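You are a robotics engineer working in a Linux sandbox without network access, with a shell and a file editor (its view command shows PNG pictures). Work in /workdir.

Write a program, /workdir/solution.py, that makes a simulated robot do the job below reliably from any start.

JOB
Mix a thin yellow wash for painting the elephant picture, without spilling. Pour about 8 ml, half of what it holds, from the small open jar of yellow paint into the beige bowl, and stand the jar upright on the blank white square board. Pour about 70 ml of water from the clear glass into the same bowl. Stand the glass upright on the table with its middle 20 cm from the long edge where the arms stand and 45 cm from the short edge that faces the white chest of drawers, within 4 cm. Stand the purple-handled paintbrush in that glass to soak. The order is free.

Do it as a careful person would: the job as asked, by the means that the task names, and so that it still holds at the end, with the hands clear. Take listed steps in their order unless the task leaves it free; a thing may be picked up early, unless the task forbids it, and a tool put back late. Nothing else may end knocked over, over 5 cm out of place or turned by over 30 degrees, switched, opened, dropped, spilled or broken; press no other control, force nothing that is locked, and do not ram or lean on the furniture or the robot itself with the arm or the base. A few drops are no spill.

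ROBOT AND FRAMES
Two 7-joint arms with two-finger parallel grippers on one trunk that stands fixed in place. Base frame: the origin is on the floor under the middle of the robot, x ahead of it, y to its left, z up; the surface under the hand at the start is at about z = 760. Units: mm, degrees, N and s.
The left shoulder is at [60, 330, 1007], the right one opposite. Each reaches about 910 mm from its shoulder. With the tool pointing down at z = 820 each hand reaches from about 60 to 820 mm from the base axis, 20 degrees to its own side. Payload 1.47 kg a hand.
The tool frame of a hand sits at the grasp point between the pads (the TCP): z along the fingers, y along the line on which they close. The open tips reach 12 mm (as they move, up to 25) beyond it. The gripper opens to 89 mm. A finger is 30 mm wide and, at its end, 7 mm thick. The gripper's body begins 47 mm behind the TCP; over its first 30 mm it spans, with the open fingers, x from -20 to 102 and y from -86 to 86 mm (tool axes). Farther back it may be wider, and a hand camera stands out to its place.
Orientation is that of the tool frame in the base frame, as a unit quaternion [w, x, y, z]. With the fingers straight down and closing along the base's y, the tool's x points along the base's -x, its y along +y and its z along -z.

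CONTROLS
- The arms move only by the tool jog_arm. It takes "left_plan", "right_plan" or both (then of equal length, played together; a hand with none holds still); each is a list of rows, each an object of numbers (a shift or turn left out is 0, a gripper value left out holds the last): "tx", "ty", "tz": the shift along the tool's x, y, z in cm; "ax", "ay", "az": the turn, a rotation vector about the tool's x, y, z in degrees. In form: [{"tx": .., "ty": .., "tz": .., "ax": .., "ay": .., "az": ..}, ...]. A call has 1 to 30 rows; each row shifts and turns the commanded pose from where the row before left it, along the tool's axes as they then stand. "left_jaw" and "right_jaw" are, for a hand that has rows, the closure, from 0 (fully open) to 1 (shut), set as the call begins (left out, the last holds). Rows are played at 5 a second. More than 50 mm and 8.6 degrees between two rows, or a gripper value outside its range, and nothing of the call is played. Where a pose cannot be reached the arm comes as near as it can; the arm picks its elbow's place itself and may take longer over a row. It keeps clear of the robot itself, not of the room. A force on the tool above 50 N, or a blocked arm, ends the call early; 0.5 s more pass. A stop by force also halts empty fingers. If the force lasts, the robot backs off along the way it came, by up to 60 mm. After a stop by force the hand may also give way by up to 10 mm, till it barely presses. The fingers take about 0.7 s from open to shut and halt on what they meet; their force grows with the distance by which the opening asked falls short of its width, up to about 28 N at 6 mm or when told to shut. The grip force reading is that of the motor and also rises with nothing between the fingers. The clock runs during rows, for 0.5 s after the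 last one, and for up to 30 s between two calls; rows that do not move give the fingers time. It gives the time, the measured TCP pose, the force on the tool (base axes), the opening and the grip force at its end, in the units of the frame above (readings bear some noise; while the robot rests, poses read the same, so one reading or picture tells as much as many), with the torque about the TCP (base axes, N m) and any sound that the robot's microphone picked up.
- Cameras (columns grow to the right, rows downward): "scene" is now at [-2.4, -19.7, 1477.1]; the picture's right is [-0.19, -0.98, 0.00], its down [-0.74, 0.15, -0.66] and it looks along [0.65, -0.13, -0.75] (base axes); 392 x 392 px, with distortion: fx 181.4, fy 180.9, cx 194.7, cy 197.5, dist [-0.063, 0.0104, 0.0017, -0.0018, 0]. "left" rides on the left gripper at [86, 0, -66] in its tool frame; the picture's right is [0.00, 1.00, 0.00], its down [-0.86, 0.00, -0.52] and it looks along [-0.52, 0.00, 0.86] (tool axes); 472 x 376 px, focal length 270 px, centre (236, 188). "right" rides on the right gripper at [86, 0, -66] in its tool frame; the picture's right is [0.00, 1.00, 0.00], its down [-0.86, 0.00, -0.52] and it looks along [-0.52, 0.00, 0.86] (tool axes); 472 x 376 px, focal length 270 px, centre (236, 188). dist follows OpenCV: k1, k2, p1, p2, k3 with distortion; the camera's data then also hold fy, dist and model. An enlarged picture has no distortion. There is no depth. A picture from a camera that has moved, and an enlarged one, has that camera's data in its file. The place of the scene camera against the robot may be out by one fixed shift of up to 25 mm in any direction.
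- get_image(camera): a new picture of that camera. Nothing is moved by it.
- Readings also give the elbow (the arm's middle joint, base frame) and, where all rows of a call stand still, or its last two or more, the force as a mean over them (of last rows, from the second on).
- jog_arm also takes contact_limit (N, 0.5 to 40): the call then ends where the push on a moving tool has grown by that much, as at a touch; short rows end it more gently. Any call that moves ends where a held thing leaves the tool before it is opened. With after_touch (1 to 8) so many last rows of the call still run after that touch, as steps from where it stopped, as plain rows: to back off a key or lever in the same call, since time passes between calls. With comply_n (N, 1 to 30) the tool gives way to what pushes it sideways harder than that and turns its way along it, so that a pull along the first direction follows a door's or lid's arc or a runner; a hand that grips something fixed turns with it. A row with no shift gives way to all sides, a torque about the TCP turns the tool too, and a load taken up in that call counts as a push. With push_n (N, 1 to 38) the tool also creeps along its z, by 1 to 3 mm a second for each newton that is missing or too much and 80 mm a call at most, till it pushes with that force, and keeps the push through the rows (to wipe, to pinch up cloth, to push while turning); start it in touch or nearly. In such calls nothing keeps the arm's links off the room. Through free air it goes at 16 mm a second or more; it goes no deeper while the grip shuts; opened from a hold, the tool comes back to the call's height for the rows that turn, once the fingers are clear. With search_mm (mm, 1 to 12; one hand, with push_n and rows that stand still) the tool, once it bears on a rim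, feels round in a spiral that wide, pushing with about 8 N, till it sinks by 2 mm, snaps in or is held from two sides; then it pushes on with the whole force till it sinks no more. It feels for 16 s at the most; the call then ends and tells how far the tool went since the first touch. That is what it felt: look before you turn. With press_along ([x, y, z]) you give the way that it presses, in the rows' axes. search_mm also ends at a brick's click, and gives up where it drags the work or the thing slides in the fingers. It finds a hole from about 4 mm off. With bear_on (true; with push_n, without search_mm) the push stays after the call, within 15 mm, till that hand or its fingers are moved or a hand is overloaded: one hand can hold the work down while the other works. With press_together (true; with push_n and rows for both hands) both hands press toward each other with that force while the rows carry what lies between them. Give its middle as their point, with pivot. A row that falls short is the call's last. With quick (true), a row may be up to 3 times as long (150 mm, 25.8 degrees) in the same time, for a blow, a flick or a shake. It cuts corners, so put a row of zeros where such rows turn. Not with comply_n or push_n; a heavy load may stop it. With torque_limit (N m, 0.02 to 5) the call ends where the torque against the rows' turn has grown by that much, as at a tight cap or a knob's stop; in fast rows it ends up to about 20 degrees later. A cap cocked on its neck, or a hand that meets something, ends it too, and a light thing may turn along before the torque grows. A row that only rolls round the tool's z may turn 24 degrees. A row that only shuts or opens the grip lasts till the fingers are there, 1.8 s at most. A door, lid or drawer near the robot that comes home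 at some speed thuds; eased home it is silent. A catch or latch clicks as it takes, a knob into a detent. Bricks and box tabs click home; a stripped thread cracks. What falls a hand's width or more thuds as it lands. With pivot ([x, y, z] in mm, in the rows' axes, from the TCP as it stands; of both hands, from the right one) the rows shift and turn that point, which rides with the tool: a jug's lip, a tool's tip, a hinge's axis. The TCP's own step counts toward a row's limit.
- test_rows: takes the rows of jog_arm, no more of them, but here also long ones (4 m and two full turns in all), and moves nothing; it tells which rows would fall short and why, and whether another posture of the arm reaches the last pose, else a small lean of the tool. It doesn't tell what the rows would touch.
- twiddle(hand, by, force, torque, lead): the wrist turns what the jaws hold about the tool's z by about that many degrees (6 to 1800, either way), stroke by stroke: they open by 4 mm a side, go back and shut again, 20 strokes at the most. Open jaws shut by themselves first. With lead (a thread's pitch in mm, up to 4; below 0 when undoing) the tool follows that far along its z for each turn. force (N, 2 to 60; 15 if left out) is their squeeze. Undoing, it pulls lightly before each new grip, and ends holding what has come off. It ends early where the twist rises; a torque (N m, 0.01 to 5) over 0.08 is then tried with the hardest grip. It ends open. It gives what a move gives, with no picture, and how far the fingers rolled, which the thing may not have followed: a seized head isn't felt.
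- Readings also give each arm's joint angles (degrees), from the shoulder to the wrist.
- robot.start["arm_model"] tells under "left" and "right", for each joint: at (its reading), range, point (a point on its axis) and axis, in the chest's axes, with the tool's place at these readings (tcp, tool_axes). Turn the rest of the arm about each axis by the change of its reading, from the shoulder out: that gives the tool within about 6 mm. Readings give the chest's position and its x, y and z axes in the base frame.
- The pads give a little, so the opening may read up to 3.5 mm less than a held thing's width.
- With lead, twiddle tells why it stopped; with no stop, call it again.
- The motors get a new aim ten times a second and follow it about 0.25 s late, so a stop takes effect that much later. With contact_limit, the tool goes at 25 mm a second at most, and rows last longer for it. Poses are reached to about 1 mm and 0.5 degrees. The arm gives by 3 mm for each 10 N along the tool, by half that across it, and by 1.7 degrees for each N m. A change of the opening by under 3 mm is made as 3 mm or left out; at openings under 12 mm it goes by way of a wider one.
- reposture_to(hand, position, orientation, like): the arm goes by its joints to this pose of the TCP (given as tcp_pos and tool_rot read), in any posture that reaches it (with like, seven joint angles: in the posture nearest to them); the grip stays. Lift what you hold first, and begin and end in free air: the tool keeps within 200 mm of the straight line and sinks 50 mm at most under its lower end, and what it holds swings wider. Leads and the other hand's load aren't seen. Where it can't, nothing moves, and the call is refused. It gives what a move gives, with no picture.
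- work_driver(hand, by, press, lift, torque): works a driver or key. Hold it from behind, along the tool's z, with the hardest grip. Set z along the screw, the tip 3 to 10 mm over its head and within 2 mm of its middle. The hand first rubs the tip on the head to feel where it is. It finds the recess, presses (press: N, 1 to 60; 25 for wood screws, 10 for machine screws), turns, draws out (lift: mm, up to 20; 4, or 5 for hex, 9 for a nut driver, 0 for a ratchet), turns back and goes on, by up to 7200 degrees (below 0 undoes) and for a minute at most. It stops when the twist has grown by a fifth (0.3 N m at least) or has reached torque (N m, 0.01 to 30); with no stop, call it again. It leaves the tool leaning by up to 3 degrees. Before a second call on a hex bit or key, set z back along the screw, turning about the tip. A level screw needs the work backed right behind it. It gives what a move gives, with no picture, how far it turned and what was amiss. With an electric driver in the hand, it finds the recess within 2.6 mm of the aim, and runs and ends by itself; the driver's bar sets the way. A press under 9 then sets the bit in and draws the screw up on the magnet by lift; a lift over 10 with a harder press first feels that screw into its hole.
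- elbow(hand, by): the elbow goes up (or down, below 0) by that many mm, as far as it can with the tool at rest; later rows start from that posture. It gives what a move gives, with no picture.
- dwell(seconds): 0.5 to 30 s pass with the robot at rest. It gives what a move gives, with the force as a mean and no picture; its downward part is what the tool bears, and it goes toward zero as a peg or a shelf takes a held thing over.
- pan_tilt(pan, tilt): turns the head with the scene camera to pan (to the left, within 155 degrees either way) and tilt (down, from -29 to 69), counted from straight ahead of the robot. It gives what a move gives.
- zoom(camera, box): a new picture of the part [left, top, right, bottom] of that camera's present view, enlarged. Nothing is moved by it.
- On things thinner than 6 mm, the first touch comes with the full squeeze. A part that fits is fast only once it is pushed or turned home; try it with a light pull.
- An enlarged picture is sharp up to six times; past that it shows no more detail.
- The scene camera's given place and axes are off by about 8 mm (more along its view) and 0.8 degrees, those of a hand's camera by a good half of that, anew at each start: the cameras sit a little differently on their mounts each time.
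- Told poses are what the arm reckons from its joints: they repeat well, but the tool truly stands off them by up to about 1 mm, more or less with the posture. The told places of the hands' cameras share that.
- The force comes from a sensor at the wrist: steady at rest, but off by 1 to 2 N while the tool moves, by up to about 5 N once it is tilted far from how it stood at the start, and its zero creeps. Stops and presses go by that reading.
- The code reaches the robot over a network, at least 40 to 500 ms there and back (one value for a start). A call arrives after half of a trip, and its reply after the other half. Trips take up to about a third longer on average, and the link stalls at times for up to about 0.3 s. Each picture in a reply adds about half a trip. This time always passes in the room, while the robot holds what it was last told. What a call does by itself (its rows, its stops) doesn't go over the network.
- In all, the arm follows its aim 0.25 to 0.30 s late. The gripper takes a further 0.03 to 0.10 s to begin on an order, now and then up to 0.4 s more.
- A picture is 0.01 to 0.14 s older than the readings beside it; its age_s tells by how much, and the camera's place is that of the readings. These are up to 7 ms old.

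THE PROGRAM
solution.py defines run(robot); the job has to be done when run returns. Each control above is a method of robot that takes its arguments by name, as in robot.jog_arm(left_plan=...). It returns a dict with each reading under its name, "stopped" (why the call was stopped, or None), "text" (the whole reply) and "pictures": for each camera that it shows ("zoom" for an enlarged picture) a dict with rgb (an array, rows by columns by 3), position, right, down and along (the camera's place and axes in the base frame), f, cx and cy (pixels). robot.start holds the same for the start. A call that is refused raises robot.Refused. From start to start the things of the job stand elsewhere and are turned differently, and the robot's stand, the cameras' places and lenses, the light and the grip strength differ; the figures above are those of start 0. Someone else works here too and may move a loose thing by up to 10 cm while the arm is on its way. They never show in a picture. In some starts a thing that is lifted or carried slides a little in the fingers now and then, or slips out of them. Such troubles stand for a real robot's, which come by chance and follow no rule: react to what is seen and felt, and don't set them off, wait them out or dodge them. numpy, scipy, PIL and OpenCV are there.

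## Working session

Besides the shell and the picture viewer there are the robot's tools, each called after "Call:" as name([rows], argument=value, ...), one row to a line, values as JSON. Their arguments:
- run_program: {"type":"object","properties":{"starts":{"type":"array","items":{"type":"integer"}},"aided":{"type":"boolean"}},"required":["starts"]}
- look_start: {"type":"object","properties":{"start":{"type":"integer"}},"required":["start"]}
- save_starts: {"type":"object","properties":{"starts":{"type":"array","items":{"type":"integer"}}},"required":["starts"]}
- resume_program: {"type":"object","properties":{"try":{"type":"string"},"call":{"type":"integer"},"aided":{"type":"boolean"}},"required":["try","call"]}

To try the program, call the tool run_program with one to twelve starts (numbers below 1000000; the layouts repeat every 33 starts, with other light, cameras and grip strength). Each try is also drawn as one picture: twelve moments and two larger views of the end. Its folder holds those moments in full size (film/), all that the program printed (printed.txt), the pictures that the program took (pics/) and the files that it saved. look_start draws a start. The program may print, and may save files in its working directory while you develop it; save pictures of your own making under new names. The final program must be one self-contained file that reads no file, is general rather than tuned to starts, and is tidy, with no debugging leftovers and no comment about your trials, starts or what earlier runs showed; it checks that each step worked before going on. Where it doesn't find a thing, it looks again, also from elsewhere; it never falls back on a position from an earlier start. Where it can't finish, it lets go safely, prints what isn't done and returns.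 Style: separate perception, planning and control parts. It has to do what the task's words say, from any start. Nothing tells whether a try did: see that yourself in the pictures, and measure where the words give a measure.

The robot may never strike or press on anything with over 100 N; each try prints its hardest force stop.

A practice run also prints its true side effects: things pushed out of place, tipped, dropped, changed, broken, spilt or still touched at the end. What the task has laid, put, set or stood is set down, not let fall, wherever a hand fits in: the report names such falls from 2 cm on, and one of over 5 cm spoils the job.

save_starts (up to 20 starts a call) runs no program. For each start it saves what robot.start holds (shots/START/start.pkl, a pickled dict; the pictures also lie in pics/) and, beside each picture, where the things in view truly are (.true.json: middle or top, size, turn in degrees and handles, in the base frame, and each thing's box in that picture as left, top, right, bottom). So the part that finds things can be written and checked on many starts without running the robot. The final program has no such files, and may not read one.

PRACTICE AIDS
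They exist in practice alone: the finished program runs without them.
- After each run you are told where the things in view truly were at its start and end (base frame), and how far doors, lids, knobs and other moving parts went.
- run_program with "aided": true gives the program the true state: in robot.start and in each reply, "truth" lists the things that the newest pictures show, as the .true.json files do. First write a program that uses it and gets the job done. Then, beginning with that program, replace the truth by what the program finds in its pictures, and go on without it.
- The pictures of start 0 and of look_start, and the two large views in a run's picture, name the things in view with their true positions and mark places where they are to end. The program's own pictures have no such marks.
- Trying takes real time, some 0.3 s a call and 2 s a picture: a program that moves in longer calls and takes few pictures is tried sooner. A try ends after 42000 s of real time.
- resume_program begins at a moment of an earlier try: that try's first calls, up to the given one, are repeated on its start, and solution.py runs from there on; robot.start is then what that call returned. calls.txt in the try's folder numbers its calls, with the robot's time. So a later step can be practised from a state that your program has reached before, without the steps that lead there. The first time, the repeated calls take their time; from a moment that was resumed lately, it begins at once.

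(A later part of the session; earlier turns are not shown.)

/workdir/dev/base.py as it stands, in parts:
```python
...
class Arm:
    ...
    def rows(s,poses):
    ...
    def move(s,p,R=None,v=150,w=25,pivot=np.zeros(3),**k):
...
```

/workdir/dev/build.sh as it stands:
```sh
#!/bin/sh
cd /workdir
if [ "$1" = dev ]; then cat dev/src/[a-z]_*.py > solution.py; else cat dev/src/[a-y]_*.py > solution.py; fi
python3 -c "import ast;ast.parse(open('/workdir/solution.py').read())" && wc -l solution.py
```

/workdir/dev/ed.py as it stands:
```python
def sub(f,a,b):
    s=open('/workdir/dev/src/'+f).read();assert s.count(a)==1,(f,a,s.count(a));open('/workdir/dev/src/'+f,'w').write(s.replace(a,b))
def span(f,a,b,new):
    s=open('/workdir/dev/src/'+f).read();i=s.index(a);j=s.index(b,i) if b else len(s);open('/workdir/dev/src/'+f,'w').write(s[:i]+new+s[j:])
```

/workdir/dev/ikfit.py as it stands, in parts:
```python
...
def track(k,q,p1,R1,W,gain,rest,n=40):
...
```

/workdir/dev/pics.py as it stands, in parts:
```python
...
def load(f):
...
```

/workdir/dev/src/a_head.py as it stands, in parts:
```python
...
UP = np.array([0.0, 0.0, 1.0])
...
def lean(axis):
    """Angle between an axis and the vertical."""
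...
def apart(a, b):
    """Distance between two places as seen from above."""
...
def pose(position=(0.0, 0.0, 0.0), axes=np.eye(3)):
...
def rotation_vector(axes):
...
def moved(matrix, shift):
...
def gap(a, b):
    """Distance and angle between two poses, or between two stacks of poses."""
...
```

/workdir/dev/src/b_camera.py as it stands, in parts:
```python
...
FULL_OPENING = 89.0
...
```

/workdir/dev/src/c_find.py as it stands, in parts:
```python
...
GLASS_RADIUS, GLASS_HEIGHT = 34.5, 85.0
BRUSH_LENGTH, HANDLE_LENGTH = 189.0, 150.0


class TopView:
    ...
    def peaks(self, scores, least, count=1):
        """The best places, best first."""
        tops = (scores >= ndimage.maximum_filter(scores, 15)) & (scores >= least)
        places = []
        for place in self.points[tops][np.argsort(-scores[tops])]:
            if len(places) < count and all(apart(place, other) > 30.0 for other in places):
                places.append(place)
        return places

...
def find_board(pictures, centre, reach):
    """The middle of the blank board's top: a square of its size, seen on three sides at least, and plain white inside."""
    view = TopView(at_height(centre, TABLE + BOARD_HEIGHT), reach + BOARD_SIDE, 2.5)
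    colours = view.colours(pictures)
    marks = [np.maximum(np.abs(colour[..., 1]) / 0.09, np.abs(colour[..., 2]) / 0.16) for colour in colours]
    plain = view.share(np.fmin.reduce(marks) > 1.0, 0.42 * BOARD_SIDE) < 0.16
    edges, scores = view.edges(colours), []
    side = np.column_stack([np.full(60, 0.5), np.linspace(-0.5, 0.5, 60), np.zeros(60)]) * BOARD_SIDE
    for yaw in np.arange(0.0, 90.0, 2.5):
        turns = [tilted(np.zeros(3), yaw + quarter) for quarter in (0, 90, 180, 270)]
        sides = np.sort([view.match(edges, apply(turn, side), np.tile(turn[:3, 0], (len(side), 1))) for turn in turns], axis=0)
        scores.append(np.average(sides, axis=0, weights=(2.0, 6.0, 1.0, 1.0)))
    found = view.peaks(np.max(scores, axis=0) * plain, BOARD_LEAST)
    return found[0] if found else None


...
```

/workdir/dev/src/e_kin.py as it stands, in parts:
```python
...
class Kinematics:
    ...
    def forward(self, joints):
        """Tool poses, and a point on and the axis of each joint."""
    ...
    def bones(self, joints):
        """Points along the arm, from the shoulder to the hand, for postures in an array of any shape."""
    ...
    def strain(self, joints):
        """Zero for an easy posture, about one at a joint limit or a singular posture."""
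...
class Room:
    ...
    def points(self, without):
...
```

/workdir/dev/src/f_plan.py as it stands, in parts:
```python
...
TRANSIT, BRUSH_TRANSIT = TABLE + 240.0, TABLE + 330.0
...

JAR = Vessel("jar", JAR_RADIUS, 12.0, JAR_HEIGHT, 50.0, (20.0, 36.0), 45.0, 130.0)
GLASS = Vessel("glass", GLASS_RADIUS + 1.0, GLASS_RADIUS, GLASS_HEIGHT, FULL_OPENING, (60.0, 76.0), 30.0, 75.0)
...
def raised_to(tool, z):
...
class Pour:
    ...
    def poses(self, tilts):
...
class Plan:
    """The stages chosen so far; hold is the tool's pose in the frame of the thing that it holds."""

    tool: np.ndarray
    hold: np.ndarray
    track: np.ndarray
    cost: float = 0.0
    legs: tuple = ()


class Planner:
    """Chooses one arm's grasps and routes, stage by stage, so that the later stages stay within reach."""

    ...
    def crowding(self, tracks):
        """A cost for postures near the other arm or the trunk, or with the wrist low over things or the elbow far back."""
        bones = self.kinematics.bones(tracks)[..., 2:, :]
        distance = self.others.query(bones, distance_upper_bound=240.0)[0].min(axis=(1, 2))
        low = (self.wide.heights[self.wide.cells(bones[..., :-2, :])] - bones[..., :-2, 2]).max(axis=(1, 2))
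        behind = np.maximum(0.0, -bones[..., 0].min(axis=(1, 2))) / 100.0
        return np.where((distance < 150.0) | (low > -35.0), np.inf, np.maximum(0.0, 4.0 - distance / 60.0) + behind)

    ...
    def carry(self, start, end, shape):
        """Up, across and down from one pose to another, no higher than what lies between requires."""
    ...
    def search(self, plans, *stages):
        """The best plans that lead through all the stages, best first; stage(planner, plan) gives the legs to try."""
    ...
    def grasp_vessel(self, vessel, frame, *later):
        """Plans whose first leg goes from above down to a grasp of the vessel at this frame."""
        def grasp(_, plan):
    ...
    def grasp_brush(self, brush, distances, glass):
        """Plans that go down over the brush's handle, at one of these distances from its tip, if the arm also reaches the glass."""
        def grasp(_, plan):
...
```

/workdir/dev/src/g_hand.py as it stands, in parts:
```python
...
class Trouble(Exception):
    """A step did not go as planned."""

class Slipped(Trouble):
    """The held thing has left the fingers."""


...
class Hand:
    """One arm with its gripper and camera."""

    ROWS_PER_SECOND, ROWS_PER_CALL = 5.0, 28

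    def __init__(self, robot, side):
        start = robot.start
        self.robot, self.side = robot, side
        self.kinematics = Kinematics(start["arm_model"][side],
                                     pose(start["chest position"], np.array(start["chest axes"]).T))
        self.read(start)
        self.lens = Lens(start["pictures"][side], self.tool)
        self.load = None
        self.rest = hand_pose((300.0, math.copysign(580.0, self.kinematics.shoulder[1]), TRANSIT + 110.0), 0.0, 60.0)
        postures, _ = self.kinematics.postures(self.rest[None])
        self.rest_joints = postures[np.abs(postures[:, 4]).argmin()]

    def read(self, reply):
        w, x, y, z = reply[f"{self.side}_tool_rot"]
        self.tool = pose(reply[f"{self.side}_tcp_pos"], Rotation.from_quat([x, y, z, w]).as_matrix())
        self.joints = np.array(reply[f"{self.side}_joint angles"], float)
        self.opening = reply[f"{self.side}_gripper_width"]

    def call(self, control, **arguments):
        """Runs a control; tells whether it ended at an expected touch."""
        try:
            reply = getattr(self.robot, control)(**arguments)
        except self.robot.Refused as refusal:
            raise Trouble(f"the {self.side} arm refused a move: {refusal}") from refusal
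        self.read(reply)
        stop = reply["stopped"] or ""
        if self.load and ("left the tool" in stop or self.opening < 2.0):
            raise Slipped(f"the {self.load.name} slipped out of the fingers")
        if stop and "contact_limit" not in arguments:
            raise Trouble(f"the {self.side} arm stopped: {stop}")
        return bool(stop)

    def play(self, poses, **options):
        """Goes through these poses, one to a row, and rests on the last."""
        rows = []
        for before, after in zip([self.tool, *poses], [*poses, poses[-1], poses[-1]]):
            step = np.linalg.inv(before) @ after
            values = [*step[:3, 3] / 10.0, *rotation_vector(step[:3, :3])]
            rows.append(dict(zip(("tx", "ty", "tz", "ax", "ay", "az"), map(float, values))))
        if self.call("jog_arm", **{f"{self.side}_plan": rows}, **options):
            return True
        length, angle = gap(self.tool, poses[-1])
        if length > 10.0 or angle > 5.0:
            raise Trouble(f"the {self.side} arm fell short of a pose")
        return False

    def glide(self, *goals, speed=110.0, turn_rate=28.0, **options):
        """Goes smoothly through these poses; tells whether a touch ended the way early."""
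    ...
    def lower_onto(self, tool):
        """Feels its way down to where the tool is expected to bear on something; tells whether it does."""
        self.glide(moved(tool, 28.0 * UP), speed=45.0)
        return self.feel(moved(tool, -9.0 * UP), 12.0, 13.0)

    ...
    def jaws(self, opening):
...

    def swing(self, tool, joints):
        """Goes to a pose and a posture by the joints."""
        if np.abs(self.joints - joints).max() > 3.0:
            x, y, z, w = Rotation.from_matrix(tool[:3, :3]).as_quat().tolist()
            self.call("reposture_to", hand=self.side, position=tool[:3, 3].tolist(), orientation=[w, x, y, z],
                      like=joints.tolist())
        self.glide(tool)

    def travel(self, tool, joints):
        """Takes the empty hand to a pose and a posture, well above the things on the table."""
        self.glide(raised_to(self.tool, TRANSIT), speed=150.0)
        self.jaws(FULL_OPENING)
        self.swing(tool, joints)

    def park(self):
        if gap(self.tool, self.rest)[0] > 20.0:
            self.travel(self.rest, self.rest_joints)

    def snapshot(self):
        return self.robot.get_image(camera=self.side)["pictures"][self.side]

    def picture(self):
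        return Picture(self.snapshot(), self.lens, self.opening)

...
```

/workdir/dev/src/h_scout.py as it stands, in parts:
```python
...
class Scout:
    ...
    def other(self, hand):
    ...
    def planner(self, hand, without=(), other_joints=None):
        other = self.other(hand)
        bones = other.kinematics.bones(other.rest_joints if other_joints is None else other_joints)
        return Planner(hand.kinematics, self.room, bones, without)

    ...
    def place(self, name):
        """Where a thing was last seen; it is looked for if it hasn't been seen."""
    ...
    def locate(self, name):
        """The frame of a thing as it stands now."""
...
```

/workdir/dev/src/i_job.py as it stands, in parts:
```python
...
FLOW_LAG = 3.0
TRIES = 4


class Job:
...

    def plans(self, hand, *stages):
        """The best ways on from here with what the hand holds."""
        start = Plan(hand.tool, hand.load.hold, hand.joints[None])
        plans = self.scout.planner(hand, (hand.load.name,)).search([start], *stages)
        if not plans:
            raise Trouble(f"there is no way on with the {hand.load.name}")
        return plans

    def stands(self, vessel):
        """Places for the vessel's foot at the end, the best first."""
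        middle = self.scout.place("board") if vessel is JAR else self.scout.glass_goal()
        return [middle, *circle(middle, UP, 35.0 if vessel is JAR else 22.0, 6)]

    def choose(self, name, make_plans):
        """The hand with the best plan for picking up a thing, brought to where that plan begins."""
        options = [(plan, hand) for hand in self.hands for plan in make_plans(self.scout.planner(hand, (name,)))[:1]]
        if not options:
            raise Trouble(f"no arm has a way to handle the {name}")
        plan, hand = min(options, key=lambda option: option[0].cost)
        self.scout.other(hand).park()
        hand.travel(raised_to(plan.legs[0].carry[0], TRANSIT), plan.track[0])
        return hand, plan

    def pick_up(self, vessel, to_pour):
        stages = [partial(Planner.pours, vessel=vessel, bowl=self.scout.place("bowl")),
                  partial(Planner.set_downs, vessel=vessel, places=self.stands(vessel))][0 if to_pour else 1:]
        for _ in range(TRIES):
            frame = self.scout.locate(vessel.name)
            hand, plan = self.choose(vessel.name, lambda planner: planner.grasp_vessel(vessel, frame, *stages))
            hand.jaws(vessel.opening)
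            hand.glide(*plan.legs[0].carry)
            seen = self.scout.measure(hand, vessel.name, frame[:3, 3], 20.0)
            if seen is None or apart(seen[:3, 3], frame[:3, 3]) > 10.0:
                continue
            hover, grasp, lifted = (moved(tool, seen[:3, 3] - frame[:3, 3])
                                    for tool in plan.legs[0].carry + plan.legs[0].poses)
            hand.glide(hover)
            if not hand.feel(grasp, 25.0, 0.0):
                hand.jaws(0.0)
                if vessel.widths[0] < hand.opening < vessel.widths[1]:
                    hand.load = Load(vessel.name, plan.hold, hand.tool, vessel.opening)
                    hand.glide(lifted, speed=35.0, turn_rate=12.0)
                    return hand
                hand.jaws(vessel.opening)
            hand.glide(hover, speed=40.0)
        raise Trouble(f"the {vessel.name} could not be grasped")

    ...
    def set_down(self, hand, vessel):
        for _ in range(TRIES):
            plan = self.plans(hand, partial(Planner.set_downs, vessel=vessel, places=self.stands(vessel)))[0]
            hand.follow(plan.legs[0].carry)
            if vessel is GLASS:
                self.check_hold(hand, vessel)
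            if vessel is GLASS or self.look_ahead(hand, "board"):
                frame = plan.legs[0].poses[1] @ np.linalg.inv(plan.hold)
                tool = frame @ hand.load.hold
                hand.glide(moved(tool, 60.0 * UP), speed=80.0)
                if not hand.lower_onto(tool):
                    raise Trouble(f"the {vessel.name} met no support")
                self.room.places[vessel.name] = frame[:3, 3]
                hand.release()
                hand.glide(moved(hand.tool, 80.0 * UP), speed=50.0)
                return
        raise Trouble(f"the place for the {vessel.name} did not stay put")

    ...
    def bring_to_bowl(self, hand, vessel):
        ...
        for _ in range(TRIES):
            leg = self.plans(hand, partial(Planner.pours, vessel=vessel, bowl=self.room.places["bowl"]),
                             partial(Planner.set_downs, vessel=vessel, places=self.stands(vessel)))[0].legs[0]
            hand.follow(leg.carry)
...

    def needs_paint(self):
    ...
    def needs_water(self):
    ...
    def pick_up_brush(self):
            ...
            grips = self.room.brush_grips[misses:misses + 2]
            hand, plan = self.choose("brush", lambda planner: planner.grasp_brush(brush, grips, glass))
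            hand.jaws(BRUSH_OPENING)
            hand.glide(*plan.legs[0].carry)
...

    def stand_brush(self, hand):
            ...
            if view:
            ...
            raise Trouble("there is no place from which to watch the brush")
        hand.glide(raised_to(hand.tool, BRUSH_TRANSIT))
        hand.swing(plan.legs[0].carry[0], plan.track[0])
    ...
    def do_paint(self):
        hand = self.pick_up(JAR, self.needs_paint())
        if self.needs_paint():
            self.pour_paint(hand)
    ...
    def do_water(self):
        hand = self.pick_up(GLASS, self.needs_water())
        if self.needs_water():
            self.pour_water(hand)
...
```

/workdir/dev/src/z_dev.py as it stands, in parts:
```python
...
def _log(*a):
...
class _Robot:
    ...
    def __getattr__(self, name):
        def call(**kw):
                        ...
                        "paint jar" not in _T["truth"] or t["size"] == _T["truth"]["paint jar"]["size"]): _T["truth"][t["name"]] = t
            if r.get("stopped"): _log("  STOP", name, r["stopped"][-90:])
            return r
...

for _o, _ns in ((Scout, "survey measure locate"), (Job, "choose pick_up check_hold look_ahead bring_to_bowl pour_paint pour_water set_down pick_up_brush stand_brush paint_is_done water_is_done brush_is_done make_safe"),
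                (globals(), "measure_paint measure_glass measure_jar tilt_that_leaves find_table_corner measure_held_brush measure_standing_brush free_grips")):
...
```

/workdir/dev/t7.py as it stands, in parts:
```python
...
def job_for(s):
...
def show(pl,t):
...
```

```bash
cd /workdir; python3 - <<'EOF'
exec(open('dev/ed.py').read())
sub('c_find.py','BOARD_LEAST','0.52')
sub('c_find.py','''        """The best places, best first."""
        tops = (scores >= ndimage.maximum_filter(scores, 15)) & (scores >= least)''','''        """The best places beyond the robot's own stand, best first."""
        tops = (scores >= ndimage.maximum_filter(scores, 15)) & (scores >= least) & (self.points[..., 0] > STAND_FRONT)''')
sub('c_find.py','BRUSH_LENGTH, HANDLE_LENGTH = 189.0, 150.0\n','BRUSH_LENGTH, HANDLE_LENGTH = 189.0, 150.0\nSTAND_FRONT = 190.0\n')
sub('f_plan.py','45.0, 130.0)','45.0, 120.0)')
sub('f_plan.py','distance_upper_bound=240.0','distance_upper_bound=280.0')
sub('f_plan.py','(distance < 150.0) | (low > -35.0), np.inf, np.maximum(0.0, 4.0 - distance / 60.0) + behind)','(distance < 170.0) | (low > -35.0), np.inf, np.maximum(0.0, 7.0 - distance / 40.0) + behind)')
sub('f_plan.py','''    legs: tuple = ()
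''','''    legs: tuple = ()

    def route(self):
        return [tool for leg in self.legs for tool in leg.carry + leg.poses]
''')
span('g_hand.py','        self.rest = hand_pose','\n    def read','''        self.rest = self.kinematics.forward(self.REST_JOINTS[None])[0][0]
''')
sub('g_hand.py','''    ROWS_PER_SECOND, ROWS_PER_CALL = 5.0, 28
''','''    ROWS_PER_SECOND, ROWS_PER_CALL = 5.0, 28
    REST_JOINTS = np.array([-60.0, -10.0, 0.0, 100.0, 0.0, 80.0, 0.0])
''')
sub('g_hand.py','self.rest_joints)','self.REST_JOINTS)')
sub('h_scout.py','other.rest_joints','other.REST_JOINTS')
span('g_hand.py','    def play(','        length, angle = gap(self.tool, poses[-1])','''    def rows(self, poses):
        """The argument that takes this hand through these poses, one to a row."""
        steps = np.linalg.inv([self.tool, *poses[:-1]]) @ poses
        values = np.hstack([steps[:, :3, 3] / 10.0, rotation_vector(steps[:, :3, :3])]).tolist()
        return {f"{self.side}_plan": [dict(zip(("tx", "ty", "tz", "ax", "ay", "az"), row)) for row in values]}

    def reaches(self, poses):
        """Asks the robot whether the arm gets through these poses; of a very long way, the first part counts."""
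        path = np.array([self.tool, *poses])
        lengths, angles = map(np.cumsum, gap(path[:-1], path[1:]))
        try:
            reply = self.robot.test_rows(**self.rows(path[1:][(lengths < 3900.0) & (angles < 700.0)]))
        except self.robot.Refused:
            return False
        return "every row is in reach" in reply["text"]

    def play(self, poses, **options):
        """Goes through these poses, one to a row, and rests on the last."""
        if self.call("jog_arm", **self.rows([*poses, poses[-1], poses[-1]]), **options):
            return True
''')
sub('g_hand.py','moved(tool, -9.0 * UP), 12.0, 13.0)','moved(tool, -14.0 * UP), 12.0, 18.0)')
span('g_hand.py','    def swing','    def park','''    def swing(self, tool, joints):
        """Goes to a pose and a posture by the joints or, where the robot refuses that, straight to the pose."""
        if np.abs(self.joints - joints).max() > 3.0:
            x, y, z, w = Rotation.from_matrix(tool[:3, :3]).as_quat().tolist()
            try:
                self.call("reposture_to", hand=self.side, position=tool[:3, 3].tolist(), orientation=[w, x, y, z],
                          like=joints.tolist())
            except Refusal:
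                if not self.reaches([tool]):
                    raise
        self.glide(tool)

    def travel(self, tool, joints):
        """Takes the empty hand to a pose and a posture, well above the things on the table."""
        self.glide(raised_to(self.tool, TRANSIT), speed=150.0)
        self.jaws(FULL_OPENING)
        try:
            self.swing(tool, joints)
        except Refusal:
            self.swing(self.rest, self.REST_JOINTS)
            self.swing(tool, joints)

''')
sub('g_hand.py','raise Trouble(f"the {self.side} arm refused','raise Refusal(f"the {self.side} arm refused')
sub('g_hand.py','class Slipped','''class Refusal(Trouble):
    """The robot would not begin a move."""


class Slipped''')
span('i_job.py','    def plans(','    def stands','''    def way_on(self, hand, *stages):
        """The best plan from here on with what the hand holds."""
        start = Plan(hand.tool, hand.load.hold, hand.joints[None])
        for plan in self.scout.planner(hand, (hand.load.name,)).search([start], *stages)[:8]:
            if hand.reaches(plan.route()):
                return plan
        raise Trouble(f"there is no way on with the {hand.load.name}")

''')
span('i_job.py','    def choose(','            hand.jaws(vessel.opening)','''    def choose(self, name, make_plans, limit=math.inf):
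        """The hand with the best plan for picking up a thing, brought to where that plan begins; or None."""
        options = [(hand, plan) for hand in self.hands
                   for plan in make_plans(self.scout.planner(hand, (name,))) if plan.cost < limit]
        for hand, plan in sorted(options, key=lambda option: option[1].cost)[:8]:
            self.scout.other(hand).park()
            hand.travel(raised_to(plan.legs[0].carry[0], TRANSIT), plan.track[0])
            if hand.reaches(plan.route()):
                return hand, plan
        return None

    def choose_grasp(self, vessel, frame, to_pour):
        """A grasp to pour with or, where that is awkward, one that only brings the vessel to its place for a new grasp."""
        stands = self.stands(vessel)
        pours = partial(Planner.pours, vessel=vessel, bowl=self.scout.place("bowl"))
        set_downs = partial(Planner.set_downs, vessel=vessel, places=stands)
        at_place = apart(frame[:3, 3], stands[0]) < 40.0
        choice = None
        if to_pour:
            choice = self.choose(vessel.name, lambda planner: planner.grasp_vessel(vessel, frame, pours, set_downs),
                                 math.inf if at_place else AWKWARD)
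        if choice is None and not (to_pour and at_place):
            choice = self.choose(vessel.name, lambda planner: planner.grasp_vessel(vessel, frame, set_downs))
        if choice is None:
            raise Trouble(f"no arm has a way to handle the {vessel.name}")
        return choice

    def pick_up(self, vessel, to_pour):
        """Gives the hand that holds the vessel, and whether it can pour with that grasp."""
        for _ in range(TRIES):
            frame = self.scout.locate(vessel.name)
            hand, plan = self.choose_grasp(vessel, frame, to_pour)
''')
sub('i_job.py','''turn_rate=12.0)
                    return hand
''','''turn_rate=12.0)
                    return hand, len(plan.legs) == 3
''')
sub('i_job.py','plan = self.plans(hand, partial(Planner.set_downs, vessel=vessel, places=self.stands(vessel)))[0]','plan = self.way_on(hand, partial(Planner.set_downs, vessel=vessel, places=self.stands(vessel)))')
sub('i_job.py','''            leg = self.plans(hand, partial(Planner.pours, vessel=vessel, bowl=self.room.places["bowl"]),
                             partial(Planner.set_downs, vessel=vessel, places=self.stands(vessel)))[0].legs[0]''','''            leg = self.way_on(hand, partial(Planner.pours, vessel=vessel, bowl=self.room.places["bowl"]),
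                              partial(Planner.set_downs, vessel=vessel, places=self.stands(vessel))).legs[0]''')
sub('i_job.py','''            hand, plan = self.choose("brush", lambda planner: planner.grasp_brush(brush, grips, glass))
''','''            choice = self.choose("brush", lambda planner: planner.grasp_brush(brush, grips, glass))
            if choice is None:
                raise Trouble("no arm has a way to handle the brush")
            hand, plan = choice
''')
sub('i_job.py','raised_to(hand.tool, BRUSH_TRANSIT))','raised_to(hand.tool, TRANSIT))')
sub('i_job.py','''        hand = self.pick_up(JAR, self.needs_paint())
        if self.needs_paint():''','''        hand, pours = self.pick_up(JAR, self.needs_paint())
        if pours:''')
sub('i_job.py','''        hand = self.pick_up(GLASS, self.needs_water())
        if self.needs_water():''','''        hand, pours = self.pick_up(GLASS, self.needs_water())
        if pours:''')
sub('i_job.py','TRIES = 4\n','AWKWARD = 5.5\nTRIES = 4\n')
sub('z_dev.py','(Job, "choose ','(Hand, "reaches"), (Job, "choose way_on ')
sub('z_dev.py','''            if r.get("stopped")''','''            if name == "test_rows" and "every row" not in r["text"]: _log("  TEST", r["text"][:400].replace("\\n", " | "))
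            if r.get("stopped")''')
EOF
cat > dev/t9.py <<'EOF'
exec(open('/workdir/dev/t7.py').read())
def best(J,v,frame,pour=True):
    R=J.room;st=[partial(Planner.pours,vessel=v,bowl=R.places['bowl']),partial(Planner.set_downs,vessel=v,places=J.stands(v))][0 if pour else 1:]
    o=[(p.cost,h.side,p) for h in J.hands for p in J.scout.planner(h,(v.name,)).grasp_vessel(v,frame,*st)[:1]]
    if not o: return 99,'NONE'
    c,sd,p=min(o,key=lambda x:x[0]);return c,f"{sd[0]} {c:.1f} p{90-lean(-p.legs[0].poses[0][:3,2]):.0f} q6 {abs(p.track[:,5]).min():.0f}"
for s in map(int,sys.argv[1:]):
    J=job_for(s);R=J.room;out=str(s)
    for v in (JAR,GLASS):
        c,t=best(J,v,pose(R.places[v.name]));out+=f' | {v.name} {t}'
        stand=J.stands(v)[0]+v.height*UP
        if c>4.5: out+=' RELAY '+best(J,v,pose(R.places[v.name]),False)[1]+' then '+best(J,v,pose(stand))[1]
        R.places[v.name]=stand
    print(out,flush=True)
EOF
(python3 dev/t9.py 0 1 2 3 4 5 6 7 8 9 10 12 13 14 15 16 > /tmp/a.txt & OMP_NUM_THREADS=1 python3 dev/t9.py 17 18 19 20 21 22 23 24 25 26 27 28 29 30 31 32 > /tmp/b.txt; wait); cat /tmp/a.txt /tmp/b.txt
```

```text
0 | jar l 3.7 p30 q6 36 | glass r 3.2 p30 q6 29
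1 | jar l 4.6 p30 q6 32 RELAY l 0.5 p30 q6 54 then r 3.4 p30 q6 34 | glass r 2.0 p30 q6 39
2 | jar l 2.1 p30 q6 33 | glass r 1.9 p30 q6 37
3 | jar r 2.8 p30 q6 25 | glass r 1.9 p30 q6 43
4 | jar r 3.5 p30 q6 35 | glass r 2.5 p30 q6 37
5 | jar l 2.3 p35 q6 36 | glass r 1.9 p30 q6 37
6 | jar l 2.9 p30 q6 33 | glass r 2.1 p30 q6 44
7 | jar l 4.0 p35 q6 28 | glass r 2.6 p30 q6 37
8 | jar l 2.7 p30 q6 32 | glass r 1.6 p30 q6 45
9 | jar l 9.4 p45 q6 7 RELAY l 3.3 p50 q6 18 then r 2.9 p30 q6 34 | glass r 2.0 p30 q6 39
10 | jar l 2.6 p30 q6 33 | glass r 1.7 p30 q6 44
12 | jar l 3.5 p30 q6 31 | glass r 1.7 p30 q6 44
13 | jar r 2.5 p30 q6 31 | glass r 1.9 p30 q6 45
14 | jar l 2.1 p30 q6 35 | glass r 3.9 p30 q6 13
15 | jar r 5.2 p30 q6 30 RELAY r 0.4 p30 q6 52 then r 5.6 p30 q6 40 | glass r 2.9 p30 q6 32
16 | jar l 5.4 p30 q6 31 RELAY l 0.6 p30 q6 38 then l 6.5 p35 q6 40 | glass r 3.3 p30 q6 44
17 | jar r 3.4 p30 q6 24 | glass r 2.3 p30 q6 44
18 | jar l 2.7 p30 q6 33 | glass r 4.1 p55 q6 19
19 | jar r 3.0 p30 q6 35 | glass r 2.2 p30 q6 37
20 | jar r 1.7 p30 q6 35 | glass r 1.7 p30 q6 43
21 | jar r 1.8 p30 q6 24 | glass r 1.7 p30 q6 43
22 | jar r 4.9 p30 q6 30 RELAY r 0.3 p30 q6 58 then r 5.2 p30 q6 39 | glass r 3.0 p30 q6 32
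23 | jar l 3.8 p35 q6 37 | glass l 2.2 p30 q6 25
24 | jar r 2.5 p30 q6 34 | glass r 1.9 p30 q6 45
25 | jar l 1.9 p30 q6 40 | glass r 2.4 p30 q6 46
26 | jar r 2.8 p30 q6 35 | glass r 1.8 p30 q6 40
27 | jar l 2.2 p40 q6 36 | glass l 1.8 p30 q6 37
28 | jar r 2.9 p30 q6 25 | glass r 1.9 p30 q6 43
29 | jar l 7.4 p40 q6 5 RELAY l 4.9 p40 q6 5 then l 9.5 p40 q6 32 | glass r 2.7 p30 q6 38
30 | jar l 2.9 p30 q6 35 | glass r 1.9 p30 q6 25
31 | jar l 2.9 p35 q6 26 | glass r 2.1 p30 q6 25
32 | jar r 5.9 p30 q6 42 RELAY r 0.2 p30 q6 52 then r 6.3 p35 q6 44 | glass r 4.0 p35 q6 47
```

```bash
cd /workdir; cat > dev/t16.py <<'EOF'
exec(open('/workdir/dev/t7.py').read())
np.set_printoptions(precision=0)
for s in map(int,sys.argv[1:]):
    J=job_for(s);R=J.room;v=JAR;print(s,{k:p[:2].tolist() for k,p in R.places.items()})
    st=[partial(Planner.pours,vessel=v,bowl=R.places['bowl']),partial(Planner.set_downs,vessel=v,places=J.stands(v))]
    for fr in (R.places['jar'],J.stands(v)[0]+38*UP):
      for h in J.hands:
        pl=J.scout.planner(h,('jar',))
        for p in pl.grasp_vessel(v,pose(fr),*st)[:1]:
            b=h.kinematics.bones(p.track)[:,2:];d=pl.others.query(b)[0].min(axis=1);sn=h.kinematics.strain(p.track)
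            print(' ',h.side,show([p],0),'dist %.0f behind %.0f strain %.2f'%(d.min(),-b[...,0].min(),sn.max()),p.track[sn.argmax()],'at',p.track[d.argmin()])
EOF
python3 dev/t16.py 29 16 32
```

```text
29 {'jar': [870.0, 21.0], 'glass': [779.0, -205.0], 'bowl': [348.0, 90.0], 'board': [333.0, 325.0]}
  left cost 7.4 pitch 40 yaws [-21, -100, -100] legs [2.0, 0.6, 0.0] h [840, 861, 861] q6 4 0.0s dist 253 behind -32 strain 0.36 [ 16.  45.  10.  85.  74.   5. -88.] at [-28. -10.  70. 143.   1.  46. -59.]
  left cost 9.5 pitch 40 yaws [59, 80, 80] legs [0.0, 0.6, 0.0] h [845, 872, 872] q6 32 0.0s dist 202 behind 70 strain 0.35 [ 39. -23.  -1. 169. -60.  61. 141.] at [ 59.  39.  12.  85. -30. 104. 157.]
  right cost 10.1 pitch 40 yaws [77, 116, 116] legs [0.0, 0.6, 0.0] h [845, 861, 861] q6 0 0.0s dist 170 behind -140 strain 0.63 [-18.  54.  65. 128. -55.   1. -16.] at [ 59.  69.  36.  55. -68. 130. -29.]
16 {'jar': [520.0, 163.0], 'glass': [754.0, -182.0], 'bowl': [295.0, 43.0], 'board': [417.0, 319.0]}
  left cost 5.4 pitch 30 yaws [-60, -91, -71] legs [0.0, 0.7, 0.0] h [840, 874, 886] q6 31 0.0s dist 229 behind 6 strain 0.32 [   6.  -19.   -1.  168.   77.   62. -145.] at [ -9. -11.  60. 145.  10.  44. -47.]
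  right cost 13.5 pitch 40 yaws [7, 98, 98] legs [2.0, 2.0, 1.0] h [840, 984, 923] q6 0 0.0s dist 178 behind 51 strain 0.50 [ 24.  -9.  31. 138.  95.   0. -89.] at [ 66.  56.  14.  61. -36. 131. -22.]
  left cost 6.5 pitch 35 yaws [-52, -111, -71] legs [0.0, 2.1, 0.0] h [845, 860, 860] q6 39 0.0s dist 198 behind 52 strain 0.10 [ -23.    3.   -2.  158.   90.   53. -157.] at [-20. -12.  76. 137.  -4.  57. -53.]
  right cost 8.5 pitch 30 yaws [91, 98, 78] legs [0.0, 1.0, 0.0] h [845, 859, 859] q6 7 0.0s dist 180 behind -71 strain 0.30 [  48.   32.   18.   93.   98.    7. -113.] at [ 67.  47.   9.  73. -28. 116. -21.]
32 {'jar': [516.0, 52.0], 'glass': [755.0, -352.0], 'bowl': [291.0, -190.0], 'board': [360.0, 228.0]}
  right cost 5.9 pitch 30 yaws [100, 91, 131] legs [0.0, 0.7, 0.0] h [840, 880, 880] q6 41 0.0s dist 246 behind 66 strain 0.59 [  22.  -37.  -17.  173.   33.   44. -107.] at [ -1. -11.  49. 149. -16.  62. -35.]
  right cost 6.3 pitch 35 yaws [112, 91, 131] legs [0.0, 0.7, 0.0] h [845, 880, 874] q6 44 0.0s dist 224 behind 73 strain 0.53 [  12.  -35.   -5.  172.   41.   47. -113.] at [-17. -17.  66. 149.  -9.  61. -41.]
```

```bash
cd /workdir; sed -i 's/^AWKWARD = 5.5/AWKWARD = 8.5/' dev/src/i_job.py; dev/build.sh dev
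```

```text
1857 solution.py
```

Call:
run_program(starts=[42,100,62,49,65,47,63,36,38,54], aided=true)

```text
start 42: the program ran to its end; ended at 521 s after 247 calls; force stops 0; side effects: none; picture: runs/024_start42/film.png
truly, at the start (base frame, mm): paint jar middle [854.0, 72.0, 779.0], turned 97.0 degrees; bead bowl middle [335.0, -68.0, 781.0], turned 97.0 degrees; blank board middle [411.0, 164.0, 762.0], turned 156.0 degrees; rinsing glass middle [764.0, -238.0, 803.0], turned -121.0 degrees; craft table top top [620.0, 50.0, 760.0], turned -90.0 degrees; flat paintbrush middle [568.0, -54.0, 767.0], turned 45.0 degrees; eraser middle [520.0, -250.0, 766.0], turned -65.0 degrees; tape roll middle [530.0, -137.0, 763.0], turned 96.0 degrees; marker cap middle [593.0, 185.0, 766.0], turned 75.0 degrees; mixing cup middle [650.0, -195.0, 776.0], turned -90.0 degrees; elephant picture middle [631.0, 29.0, 762.0], turned -107.0 degrees; dryer switch middle [676.0, -385.0, 810.0], slid to -0.0 (shut 0.0, open 16.0); pencil middle [634.0, -142.0, 763.0], turned -14.0 degrees; marker pen middle [644.0, 172.0, 766.0], turned 75.0 degrees; stick-on mirror middle [541.0, 325.0, 762.0], turned -90.0 degrees; paint jar lid middle [672.0, 73.0, 770.0], turned -90.0 degrees
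truly, at the end (base frame, mm): paint jar middle [411.0, 161.0, 784.0], turned -1.0 degrees; bead bowl middle [335.0, -68.0, 781.0], turned 97.0 degrees; blank board middle [411.0, 164.0, 762.0], turned 156.0 degrees; rinsing glass middle [409.0, -249.0, 803.0], turned -84.0 degrees; craft table top top [620.0, 50.0, 760.0], turned -90.0 degrees; flat paintbrush middle [396.0, -274.0, 845.0], turned 59.0 degrees
truly, parts that move: dryer switch slides from 0 (shut) to 16 (open) mm: -0 at the start, -0 to -0 on the way, -0 at the end; glue pump slides from 0 (shut) to 13 (open) mm: -0 at the start, -0 to -0 on the way, -0 at the end; shavings drawer slides from 0 (shut) to 52 (open) mm: -0 at the start, -0 to -0 on the way, -0 at the end
Mishap: the jar slipped out of the fingers.
undone []
paint 7.2 water 72 clock 521 calls 247 pics 66 cpu 45

start 100: the program ran to its end; ended at 421 s after 192 calls; force stops 0; side effects: none; picture: runs/024_start100/film.png
truly, at the start (base frame, mm): paint jar middle [715.0, 292.0, 779.0], turned -172.0 degrees; bead bowl middle [341.0, -81.0, 781.0], turned -98.0 degrees; blank board middle [319.0, 281.0, 762.0], turned -131.0 degrees; rinsing glass middle [792.0, -256.0, 803.0], turned 151.0 degrees; craft table top top [620.0, 50.0, 760.0], turned -90.0 degrees; flat paintbrush middle [568.0, -54.0, 767.0], turned 45.0 degrees; eraser middle [520.0, -250.0, 766.0], turned -65.0 degrees; tape roll middle [530.0, -137.0, 763.0], turned 96.0 degrees; mixing cup middle [650.0, -195.0, 776.0], turned -90.0 degrees; pencil middle [634.0, -142.0, 763.0], turned -14.0 degrees; marker cap middle [542.0, 734.0, 766.0], turned 85.0 degrees; dryer switch middle [676.0, -385.0, 810.0], slid to -0.0 (shut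 0.0, open 16.0); marker cap middle [532.0, 760.0, 766.0], turned 92.0 degrees; stick-on mirror middle [532.0, 369.0, 762.0], turned -90.0 degrees; craft dryer middle [669.0, -383.0, 783.0], turned 160.0 degrees; colouring pencil middle [571.0, -473.0, 763.0], turned -2.0 degrees
truly, at the end (base frame, mm): paint jar middle [321.0, 283.0, 784.0], turned 77.0 degrees; bead bowl middle [341.0, -81.0, 781.0], turned -98.0 degrees; blank board middle [319.0, 281.0, 762.0], turned -131.0 degrees; rinsing glass middle [413.0, -247.0, 803.0], turned -175.0 degrees; craft table top top [620.0, 50.0, 760.0], turned -90.0 degrees; flat paintbrush middle [398.0, -271.0, 845.0], turned 59.0 degrees; crumpled paper middle [529.0, -640.0, 783.0], turned -90.0 degrees
truly, parts that move: dryer switch slides from 0 (shut) to 16 (open) mm: -0 at the start, -0 to -0 on the way, -0 at the end; glue pump slides from 0 (shut) to 13 (open) mm: -0 at the start, -0 to -0 on the way, -0 at the end; shavings drawer slides from 0 (shut) to 52 (open) mm: -0 at the start, -0 to -0 on the way, -0 at the end
undone []
paint 7.6 water 73 clock 421 calls 192 pics 57 cpu 28

start 62: the program ran to its end; ended at 406 s after 202 calls; force stops 0; side effects: none; picture: runs/024_start62/film.png
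truly, at the start (base frame, mm): paint jar middle [870.0, 21.0, 779.0], turned 36.0 degrees; bead bowl middle [348.0, 90.0, 781.0], turned -161.0 degrees; blank board middle [333.0, 325.0, 762.0], turned -163.0 degrees; rinsing glass middle [779.0, -205.0, 803.0], turned 82.0 degrees; craft table top top [620.0, 50.0, 760.0], turned -90.0 degrees; flat paintbrush middle [568.0, -54.0, 767.0], turned 45.0 degrees; eraser middle [520.0, -250.0, 766.0], turned -65.0 degrees; tape roll middle [530.0, -137.0, 763.0], turned 96.0 degrees; mixing cup middle [650.0, -195.0, 776.0], turned -90.0 degrees; pencil middle [634.0, -142.0, 763.0], turned -14.0 degrees; dryer switch middle [676.0, -385.0, 810.0], slid to -0.0 (shut 0.0, open 16.0); marker cap middle [593.0, 185.0, 766.0], turned 75.0 degrees; craft dryer middle [669.0, -383.0, 783.0], turned 160.0 degrees; colouring pencil middle [571.0, -473.0, 763.0], turned -2.0 degrees; stick-on mirror middle [541.0, 325.0, 762.0], turned -90.0 degrees; stick-on mirror middle [568.0, 331.0, 762.0], turned -90.0 degrees
truly, at the end (base frame, mm): paint jar middle [333.0, 326.0, 784.0], turned -24.0 degrees; bead bowl middle [348.0, 90.0, 781.0], turned -161.0 degrees; blank board middle [333.0, 325.0, 762.0], turned -163.0 degrees; rinsing glass middle [409.0, -255.0, 803.0], turned 127.0 degrees; craft table top top [620.0, 50.0, 760.0], turned -90.0 degrees; flat paintbrush middle [392.0, -278.0, 845.0], turned 59.0 degrees
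truly, parts that move: dryer switch slides from 0 (shut) to 16 (open) mm: -0 at the start, -0 to -0 on the way, -0 at the end; glue pump slides from 0 (shut) to 13 (open) mm: -0 at the start, -0 to -0 on the way, -0 at the end; shavings drawer slides from 0 (shut) to 52 (open) mm: -0 at the start, -0 to -0 on the way, -0 at the end
undone []
paint 8.2 water 68 clock 406 calls 202 pics 57 cpu 26

start 49: the program ran to its end; ended at 1008 s after 485 calls; force stops 0; side effects: spilled 11 ml or g; something was spilt; picture: runs/024_start49/film.png
truly, at the start (base frame, mm): paint jar middle [520.0, 163.0, 779.0], turned 40.0 degrees; bead bowl middle [295.0, 43.0, 781.0], turned -56.0 degrees; blank board middle [417.0, 319.0, 762.0], turned -100.0 degrees; rinsing glass middle [754.0, -182.0, 803.0], turned -138.0 degrees; craft table top top [620.0, 100.0, 760.0], turned -90.0 degrees; flat paintbrush middle [440.0, 91.0, 763.0], turned -79.0 degrees; eraser middle [520.0, -200.0, 766.0], turned -65.0 degrees; tape roll middle [530.0, -87.0, 763.0], turned 96.0 degrees; marker cap middle [593.0, 235.0, 766.0], turned 75.0 degrees; pencil middle [634.0, -92.0, 763.0], turned -14.0 degrees; mixing cup middle [650.0, -145.0, 776.0], turned -90.0 degrees; elephant picture middle [631.0, 79.0, 762.0], turned -107.0 degrees; stick-on mirror middle [541.0, 375.0, 762.0], turned -90.0 degrees
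truly, at the end (base frame, mm): paint jar middle [415.0, 321.0, 784.0], turned 52.0 degrees; bead bowl middle [269.0, 66.0, 781.0], turned -55.0 degrees; blank board middle [417.0, 319.0, 762.0], turned -100.0 degrees; rinsing glass middle [417.0, -214.0, 803.0], turned -89.0 degrees; craft table top top [620.0, 100.0, 760.0], turned -90.0 degrees; flat paintbrush middle [395.0, -231.0, 845.0], turned 39.0 degrees
truly, parts that move: dryer switch slides from 0 (shut) to 16 (open) mm: -0 at the start, -0 to -0 on the way, -0 at the end; glue pump slides from 0 (shut) to 13 (open) mm: -0 at the start, -0 to -0 on the way, -0 at the end; shavings drawer slides from 0 (shut) to 52 (open) mm: -0 at the start, -0 to -0 on the way, -0 at the end
Mishap: the board is no longer where it was.
Mishap: the board is no longer where it was.
Mishap: the board is no longer where it was.
undone []
paint 8.1 water 70 clock 1007 calls 485 pics 159 cpu 92

start 65: the program ran to its end; ended at 1592 s after 985 calls; force stops 0; side effects: none; picture: runs/024_start65/film.png
truly, at the start (base frame, mm): paint jar middle [516.0, 52.0, 779.0], turned 105.0 degrees; bead bowl middle [291.0, -190.0, 781.0], turned -95.0 degrees; blank board middle [360.0, 228.0, 762.0], turned 123.0 degrees; rinsing glass middle [755.0, -352.0, 803.0], turned 115.0 degrees; craft table top top [620.0, -50.0, 760.0], turned -90.0 degrees; flat paintbrush middle [369.0, -76.0, 763.0], turned -10.0 degrees; eraser middle [520.0, -350.0, 766.0], turned -65.0 degrees; tape roll middle [530.0, -237.0, 763.0], turned 96.0 degrees; marker cap middle [593.0, 85.0, 766.0], turned 75.0 degrees
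truly, at the end (base frame, mm): paint jar middle [359.0, 230.0, 784.0], turned 136.0 degrees; bead bowl middle [291.0, -190.0, 781.0], turned -95.0 degrees; blank board middle [360.0, 228.0, 762.0], turned 123.0 degrees; rinsing glass middle [408.0, -347.0, 803.0], turned 128.0 degrees; craft table top top [620.0, -50.0, 760.0], turned -90.0 degrees; flat paintbrush middle [402.0, -319.0, 845.0], turned -80.0 degrees; crumpled paper middle [529.0, -740.0, 783.0], turned -90.0 degrees
truly, parts that move: painting turntable turns from 0 (shut) to 360 (open) degrees: 0 at the start, 0 to 0 on the way, 0 at the end; glue pump slides from 0 (shut) to 13 (open) mm: -0 at the start, -0 to -0 on the way, -0 at the end; dryer switch slides from 0 (shut) to 16 (open) mm: -0 at the start, -0 to -0 on the way, -0 at the end
Mishap: the board was not found.
Mishap: the board was not found.
Mishap: the board was not found.
Mishap: the board was not found.
undone ['paint in the bowl, jar on the board']
paint 7.9 water 71 clock 1592 calls 985 pics 417 cpu 169

start 47: the program ran to its end; ended at 487 s after 222 calls; force stops 0; side effects: none; picture: runs/024_start47/film.png
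truly, at the start (base frame, mm): paint jar middle [710.0, 338.0, 779.0], turned -158.0 degrees; bead bowl middle [364.0, 72.0, 781.0], turned -65.0 degrees; blank board middle [448.0, 310.0, 762.0], turned -66.0 degrees; rinsing glass middle [935.0, -252.0, 803.0], turned -60.0 degrees; craft table top top [670.0, 100.0, 760.0], turned -90.0 degrees; flat paintbrush middle [618.0, -4.0, 767.0], turned 45.0 degrees; eraser middle [570.0, -200.0, 766.0], turned -65.0 degrees; tape roll middle [580.0, -87.0, 763.0], turned 96.0 degrees; mixing cup middle [700.0, -145.0, 776.0], turned -90.0 degrees; pencil middle [684.0, -92.0, 763.0], turned -14.0 degrees; dryer switch middle [726.0, -335.0, 810.0], slid to -0.0 (shut 0.0, open 16.0); colouring pencil middle [621.0, -423.0, 763.0], turned -2.0 degrees; craft dryer middle [719.0, -333.0, 783.0], turned 160.0 degrees; colouring pencil middle [627.0, -454.0, 763.0], turned 1.0 degrees
truly, at the end (base frame, mm): paint jar middle [447.0, 311.0, 784.0], turned 154.0 degrees; bead bowl middle [364.0, 72.0, 781.0], turned -65.0 degrees; blank board middle [448.0, 310.0, 762.0], turned -66.0 degrees; rinsing glass middle [462.0, -199.0, 803.0], turned 35.0 degrees; craft table top top [670.0, 100.0, 760.0], turned -90.0 degrees; flat paintbrush middle [448.0, -223.0, 845.0], turned 59.0 degrees
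truly, parts that move: dryer switch slides from 0 (shut) to 16 (open) mm: -0 at the start, -0 to -0 on the way, -0 at the end; glue pump slides from 0 (shut) to 13 (open) mm: -0 at the start, -0 to -0 on the way, -0 at the end; shavings drawer slides from 0 (shut) to 52 (open) mm: -0 at the start, -0 to -0 on the way, -0 at the end
Mishap: the jar slipped out of the fingers.
undone []
paint 7.5 water 81 clock 487 calls 222 pics 60 cpu 30

start 63: the program ran to its end; ended at 406 s after 200 calls; force stops 0; side effects: none; picture: runs/024_start63/film.png
truly, at the start (base frame, mm): paint jar middle [783.0, 14.0, 779.0], turned -4.0 degrees; bead bowl middle [466.0, 5.0, 781.0], turned -94.0 degrees; blank board middle [410.0, 481.0, 762.0], turned 20.0 degrees; rinsing glass middle [878.0, -111.0, 803.0], turned 83.0 degrees; craft table top top [720.0, 150.0, 760.0], turned -90.0 degrees; flat paintbrush middle [496.0, 190.0, 763.0], turned -9.0 degrees; eraser middle [620.0, -150.0, 766.0], turned -65.0 degrees; tape roll middle [630.0, -37.0, 763.0], turned 96.0 degrees; colouring pencil middle [671.0, -373.0, 763.0], turned -2.0 degrees; dryer switch middle [776.0, -285.0, 810.0], slid to -0.0 (shut 0.0, open 16.0); mixing cup middle [750.0, -95.0, 776.0], turned -90.0 degrees
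truly, at the end (base frame, mm): paint jar middle [411.0, 481.0, 784.0], turned -8.0 degrees; bead bowl middle [466.0, 5.0, 781.0], turned -94.0 degrees; blank board middle [410.0, 481.0, 762.0], turned 20.0 degrees; rinsing glass middle [513.0, -143.0, 803.0], turned 137.0 degrees; craft table top top [720.0, 150.0, 760.0], turned -90.0 degrees; flat paintbrush middle [500.0, -117.0, 845.0], turned -60.0 degrees
truly, parts that move: dryer switch slides from 0 (shut) to 16 (open) mm: -0 at the start, -0 to -0 on the way, -0 at the end; shavings drawer slides from 0 (shut) to 52 (open) mm: -0 at the start, -0 to -0 on the way, -0 at the end; glue pump slides from 0 (shut) to 13 (open) mm: -0 at the start, -0 to -0 on the way, -0 at the end
undone []
paint 7.9 water 69 clock 406 calls 200 pics 57 cpu 34

start 36: the program ran to its end; ended at 820 s after 428 calls; force stops 0; side effects: none; picture: runs/024_start36/film.png
truly, at the start (base frame, mm): paint jar middle [666.0, 270.0, 779.0], turned -103.0 degrees; bead bowl middle [362.0, -99.0, 781.0], turned 73.0 degrees; blank board middle [313.0, 402.0, 762.0], turned -91.0 degrees; rinsing glass middle [804.0, -263.0, 803.0], turned -104.0 degrees; craft table top top [620.0, 50.0, 760.0], turned -90.0 degrees; flat paintbrush middle [362.0, 7.0, 763.0], turned -8.0 degrees; marker cap middle [593.0, 185.0, 766.0], turned 75.0 degrees; stick-on mirror middle [541.0, 326.0, 762.0], turned -90.0 degrees; tape roll middle [530.0, -137.0, 763.0], turned 96.0 degrees; eraser middle [520.0, -250.0, 766.0], turned -65.0 degrees; stick-on mirror middle [568.0, 331.0, 762.0], turned -90.0 degrees; backing card middle [550.0, 350.0, 760.0], turned -78.0 degrees; stick-on mirror middle [532.0, 369.0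, 762.0], turned -90.0 degrees; marker pen middle [644.0, 172.0, 766.0], turned 75.0 degrees; stick-on mirror middle [559.0, 374.0, 762.0], turned -90.0 degrees; elephant picture middle [631.0, 29.0, 762.0], turned -107.0 degrees
truly, at the end (base frame, mm): paint jar middle [317.0, 400.0, 784.0], turned -61.0 degrees; bead bowl middle [362.0, -99.0, 781.0], turned 73.0 degrees; blank board middle [313.0, 402.0, 762.0], turned -91.0 degrees; rinsing glass middle [411.0, -251.0, 803.0], turned -62.0 degrees; craft table top top [620.0, 50.0, 760.0], turned -90.0 degrees; flat paintbrush middle [362.0, 7.0, 763.0], turned -8.0 degrees
truly, parts that move: glue pump slides from 0 (shut) to 13 (open) mm: -0 at the start, -0 to -0 on the way, -0 at the end; shavings drawer slides from 0 (shut) to 52 (open) mm: -0 at the start, -0 to -0 on the way, -0 at the end; dryer switch slides from 0 (shut) to 16 (open) mm: -0 at the start, -0 to -0 on the way, -0 at the end
Mishap: no arm has a way to handle the brush.
Mishap: no arm has a way to handle the brush.
Mishap: no arm has a way to handle the brush.
Mishap: no arm has a way to handle the brush.
undone ['brush in the glass']
paint 7.5 water 72 clock 820 calls 428 pics 168 cpu 72

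start 38: the program ran to its end; ended at 422 s after 197 calls; force stops 0; side effects: none; picture: runs/024_start38/film.png
truly, at the start (base frame, mm): paint jar middle [668.0, 388.0, 779.0], turned 144.0 degrees; bead bowl middle [369.0, 64.0, 781.0], turned -44.0 degrees; blank board middle [394.0, 440.0, 762.0], turned -67.0 degrees; rinsing glass middle [867.0, -183.0, 803.0], turned -145.0 degrees; craft table top top [620.0, 150.0, 760.0], turned -90.0 degrees; flat paintbrush middle [568.0, 46.0, 767.0], turned 45.0 degrees; eraser middle [520.0, -150.0, 766.0], turned -65.0 degrees; tape roll middle [530.0, -37.0, 763.0], turned 96.0 degrees; stick-on mirror middle [532.0, 469.0, 762.0], turned -90.0 degrees
truly, at the end (base frame, mm): paint jar middle [394.0, 440.0, 784.0], turned 137.0 degrees; bead bowl middle [369.0, 64.0, 781.0], turned -44.0 degrees; blank board middle [394.0, 440.0, 762.0], turned -67.0 degrees; rinsing glass middle [412.0, -146.0, 803.0], turned -84.0 degrees; craft table top top [620.0, 150.0, 760.0], turned -90.0 degrees; flat paintbrush middle [391.0, -165.0, 845.0], turned 41.0 degrees
truly, parts that move: dryer switch slides from 0 (shut) to 16 (open) mm: 0 at the start, 0 to 0 on the way, 0 at the end; glue pump slides from 0 (shut) to 13 (open) mm: -0 at the start, -0 to -0 on the way, -0 at the end; shavings drawer slides from 0 (shut) to 52 (open) mm: -0 at the start, -0 to -0 on the way, -0 at the end
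undone []
paint 7.8 water 69 clock 422 calls 197 pics 57 cpu 27

start 54: the program ran to its end; ended at 421 s after 199 calls; force stops 0; side effects: none; picture: runs/024_start54/film.png
truly, at the start (base frame, mm): paint jar middle [739.0, 169.0, 779.0], turned 44.0 degrees; bead bowl middle [422.0, -158.0, 781.0], turned 72.0 degrees; blank board middle [455.0, 34.0, 762.0], turned 172.0 degrees; rinsing glass middle [820.0, -354.0, 803.0], turned -19.0 degrees; craft table top top [670.0, -50.0, 760.0], turned -90.0 degrees; flat paintbrush middle [618.0, -154.0, 767.0], turned 45.0 degrees; marker cap middle [643.0, 85.0, 766.0], turned 75.0 degrees; stick-on mirror middle [591.0, 225.0, 762.0], turned -90.0 degrees; marker pen middle [694.0, 72.0, 766.0], turned 75.0 degrees; stick-on mirror middle [618.0, 231.0, 762.0], turned -90.0 degrees; backing card middle [600.0, 250.0, 760.0], turned -78.0 degrees; stick-on mirror middle [582.0, 268.0, 762.0], turned -90.0 degrees; paint jar lid middle [722.0, -27.0, 770.0], turned -90.0 degrees; elephant picture middle [681.0, -71.0, 762.0], turned -107.0 degrees; stick-on mirror middle [609.0, 274.0, 762.0], turned -90.0 degrees; paint jar lid middle [829.0, 150.0, 795.0], turned -115.0 degrees
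truly, at the end (base frame, mm): paint jar middle [451.0, 35.0, 784.0], turned 107.0 degrees; bead bowl middle [422.0, -158.0, 781.0], turned 72.0 degrees; blank board middle [455.0, 34.0, 762.0], turned 172.0 degrees; rinsing glass middle [460.0, -350.0, 803.0], turned 9.0 degrees; craft table top top [670.0, -50.0, 760.0], turned -90.0 degrees; flat paintbrush middle [463.0, -321.0, 845.0], turned -99.0 degrees
truly, parts that move: painting turntable turns from 0 (shut) to 360 (open) degrees: 0 at the start, 0 to 0 on the way, 0 at the end; glue pump slides from 0 (shut) to 13 (open) mm: -0 at the start, -0 to -0 on the way, -0 at the end; dryer switch slides from 0 (shut) to 16 (open) mm: -0 at the start, -0 to -0 on the way, -0 at the end; shavings drawer slides from 0 (shut) to 52 (open) mm: -0 at the start, -0 to -0 on the way, -0 at the end
undone []
paint 8.0 water 69 clock 421 calls 199 pics 57 cpu 32
```

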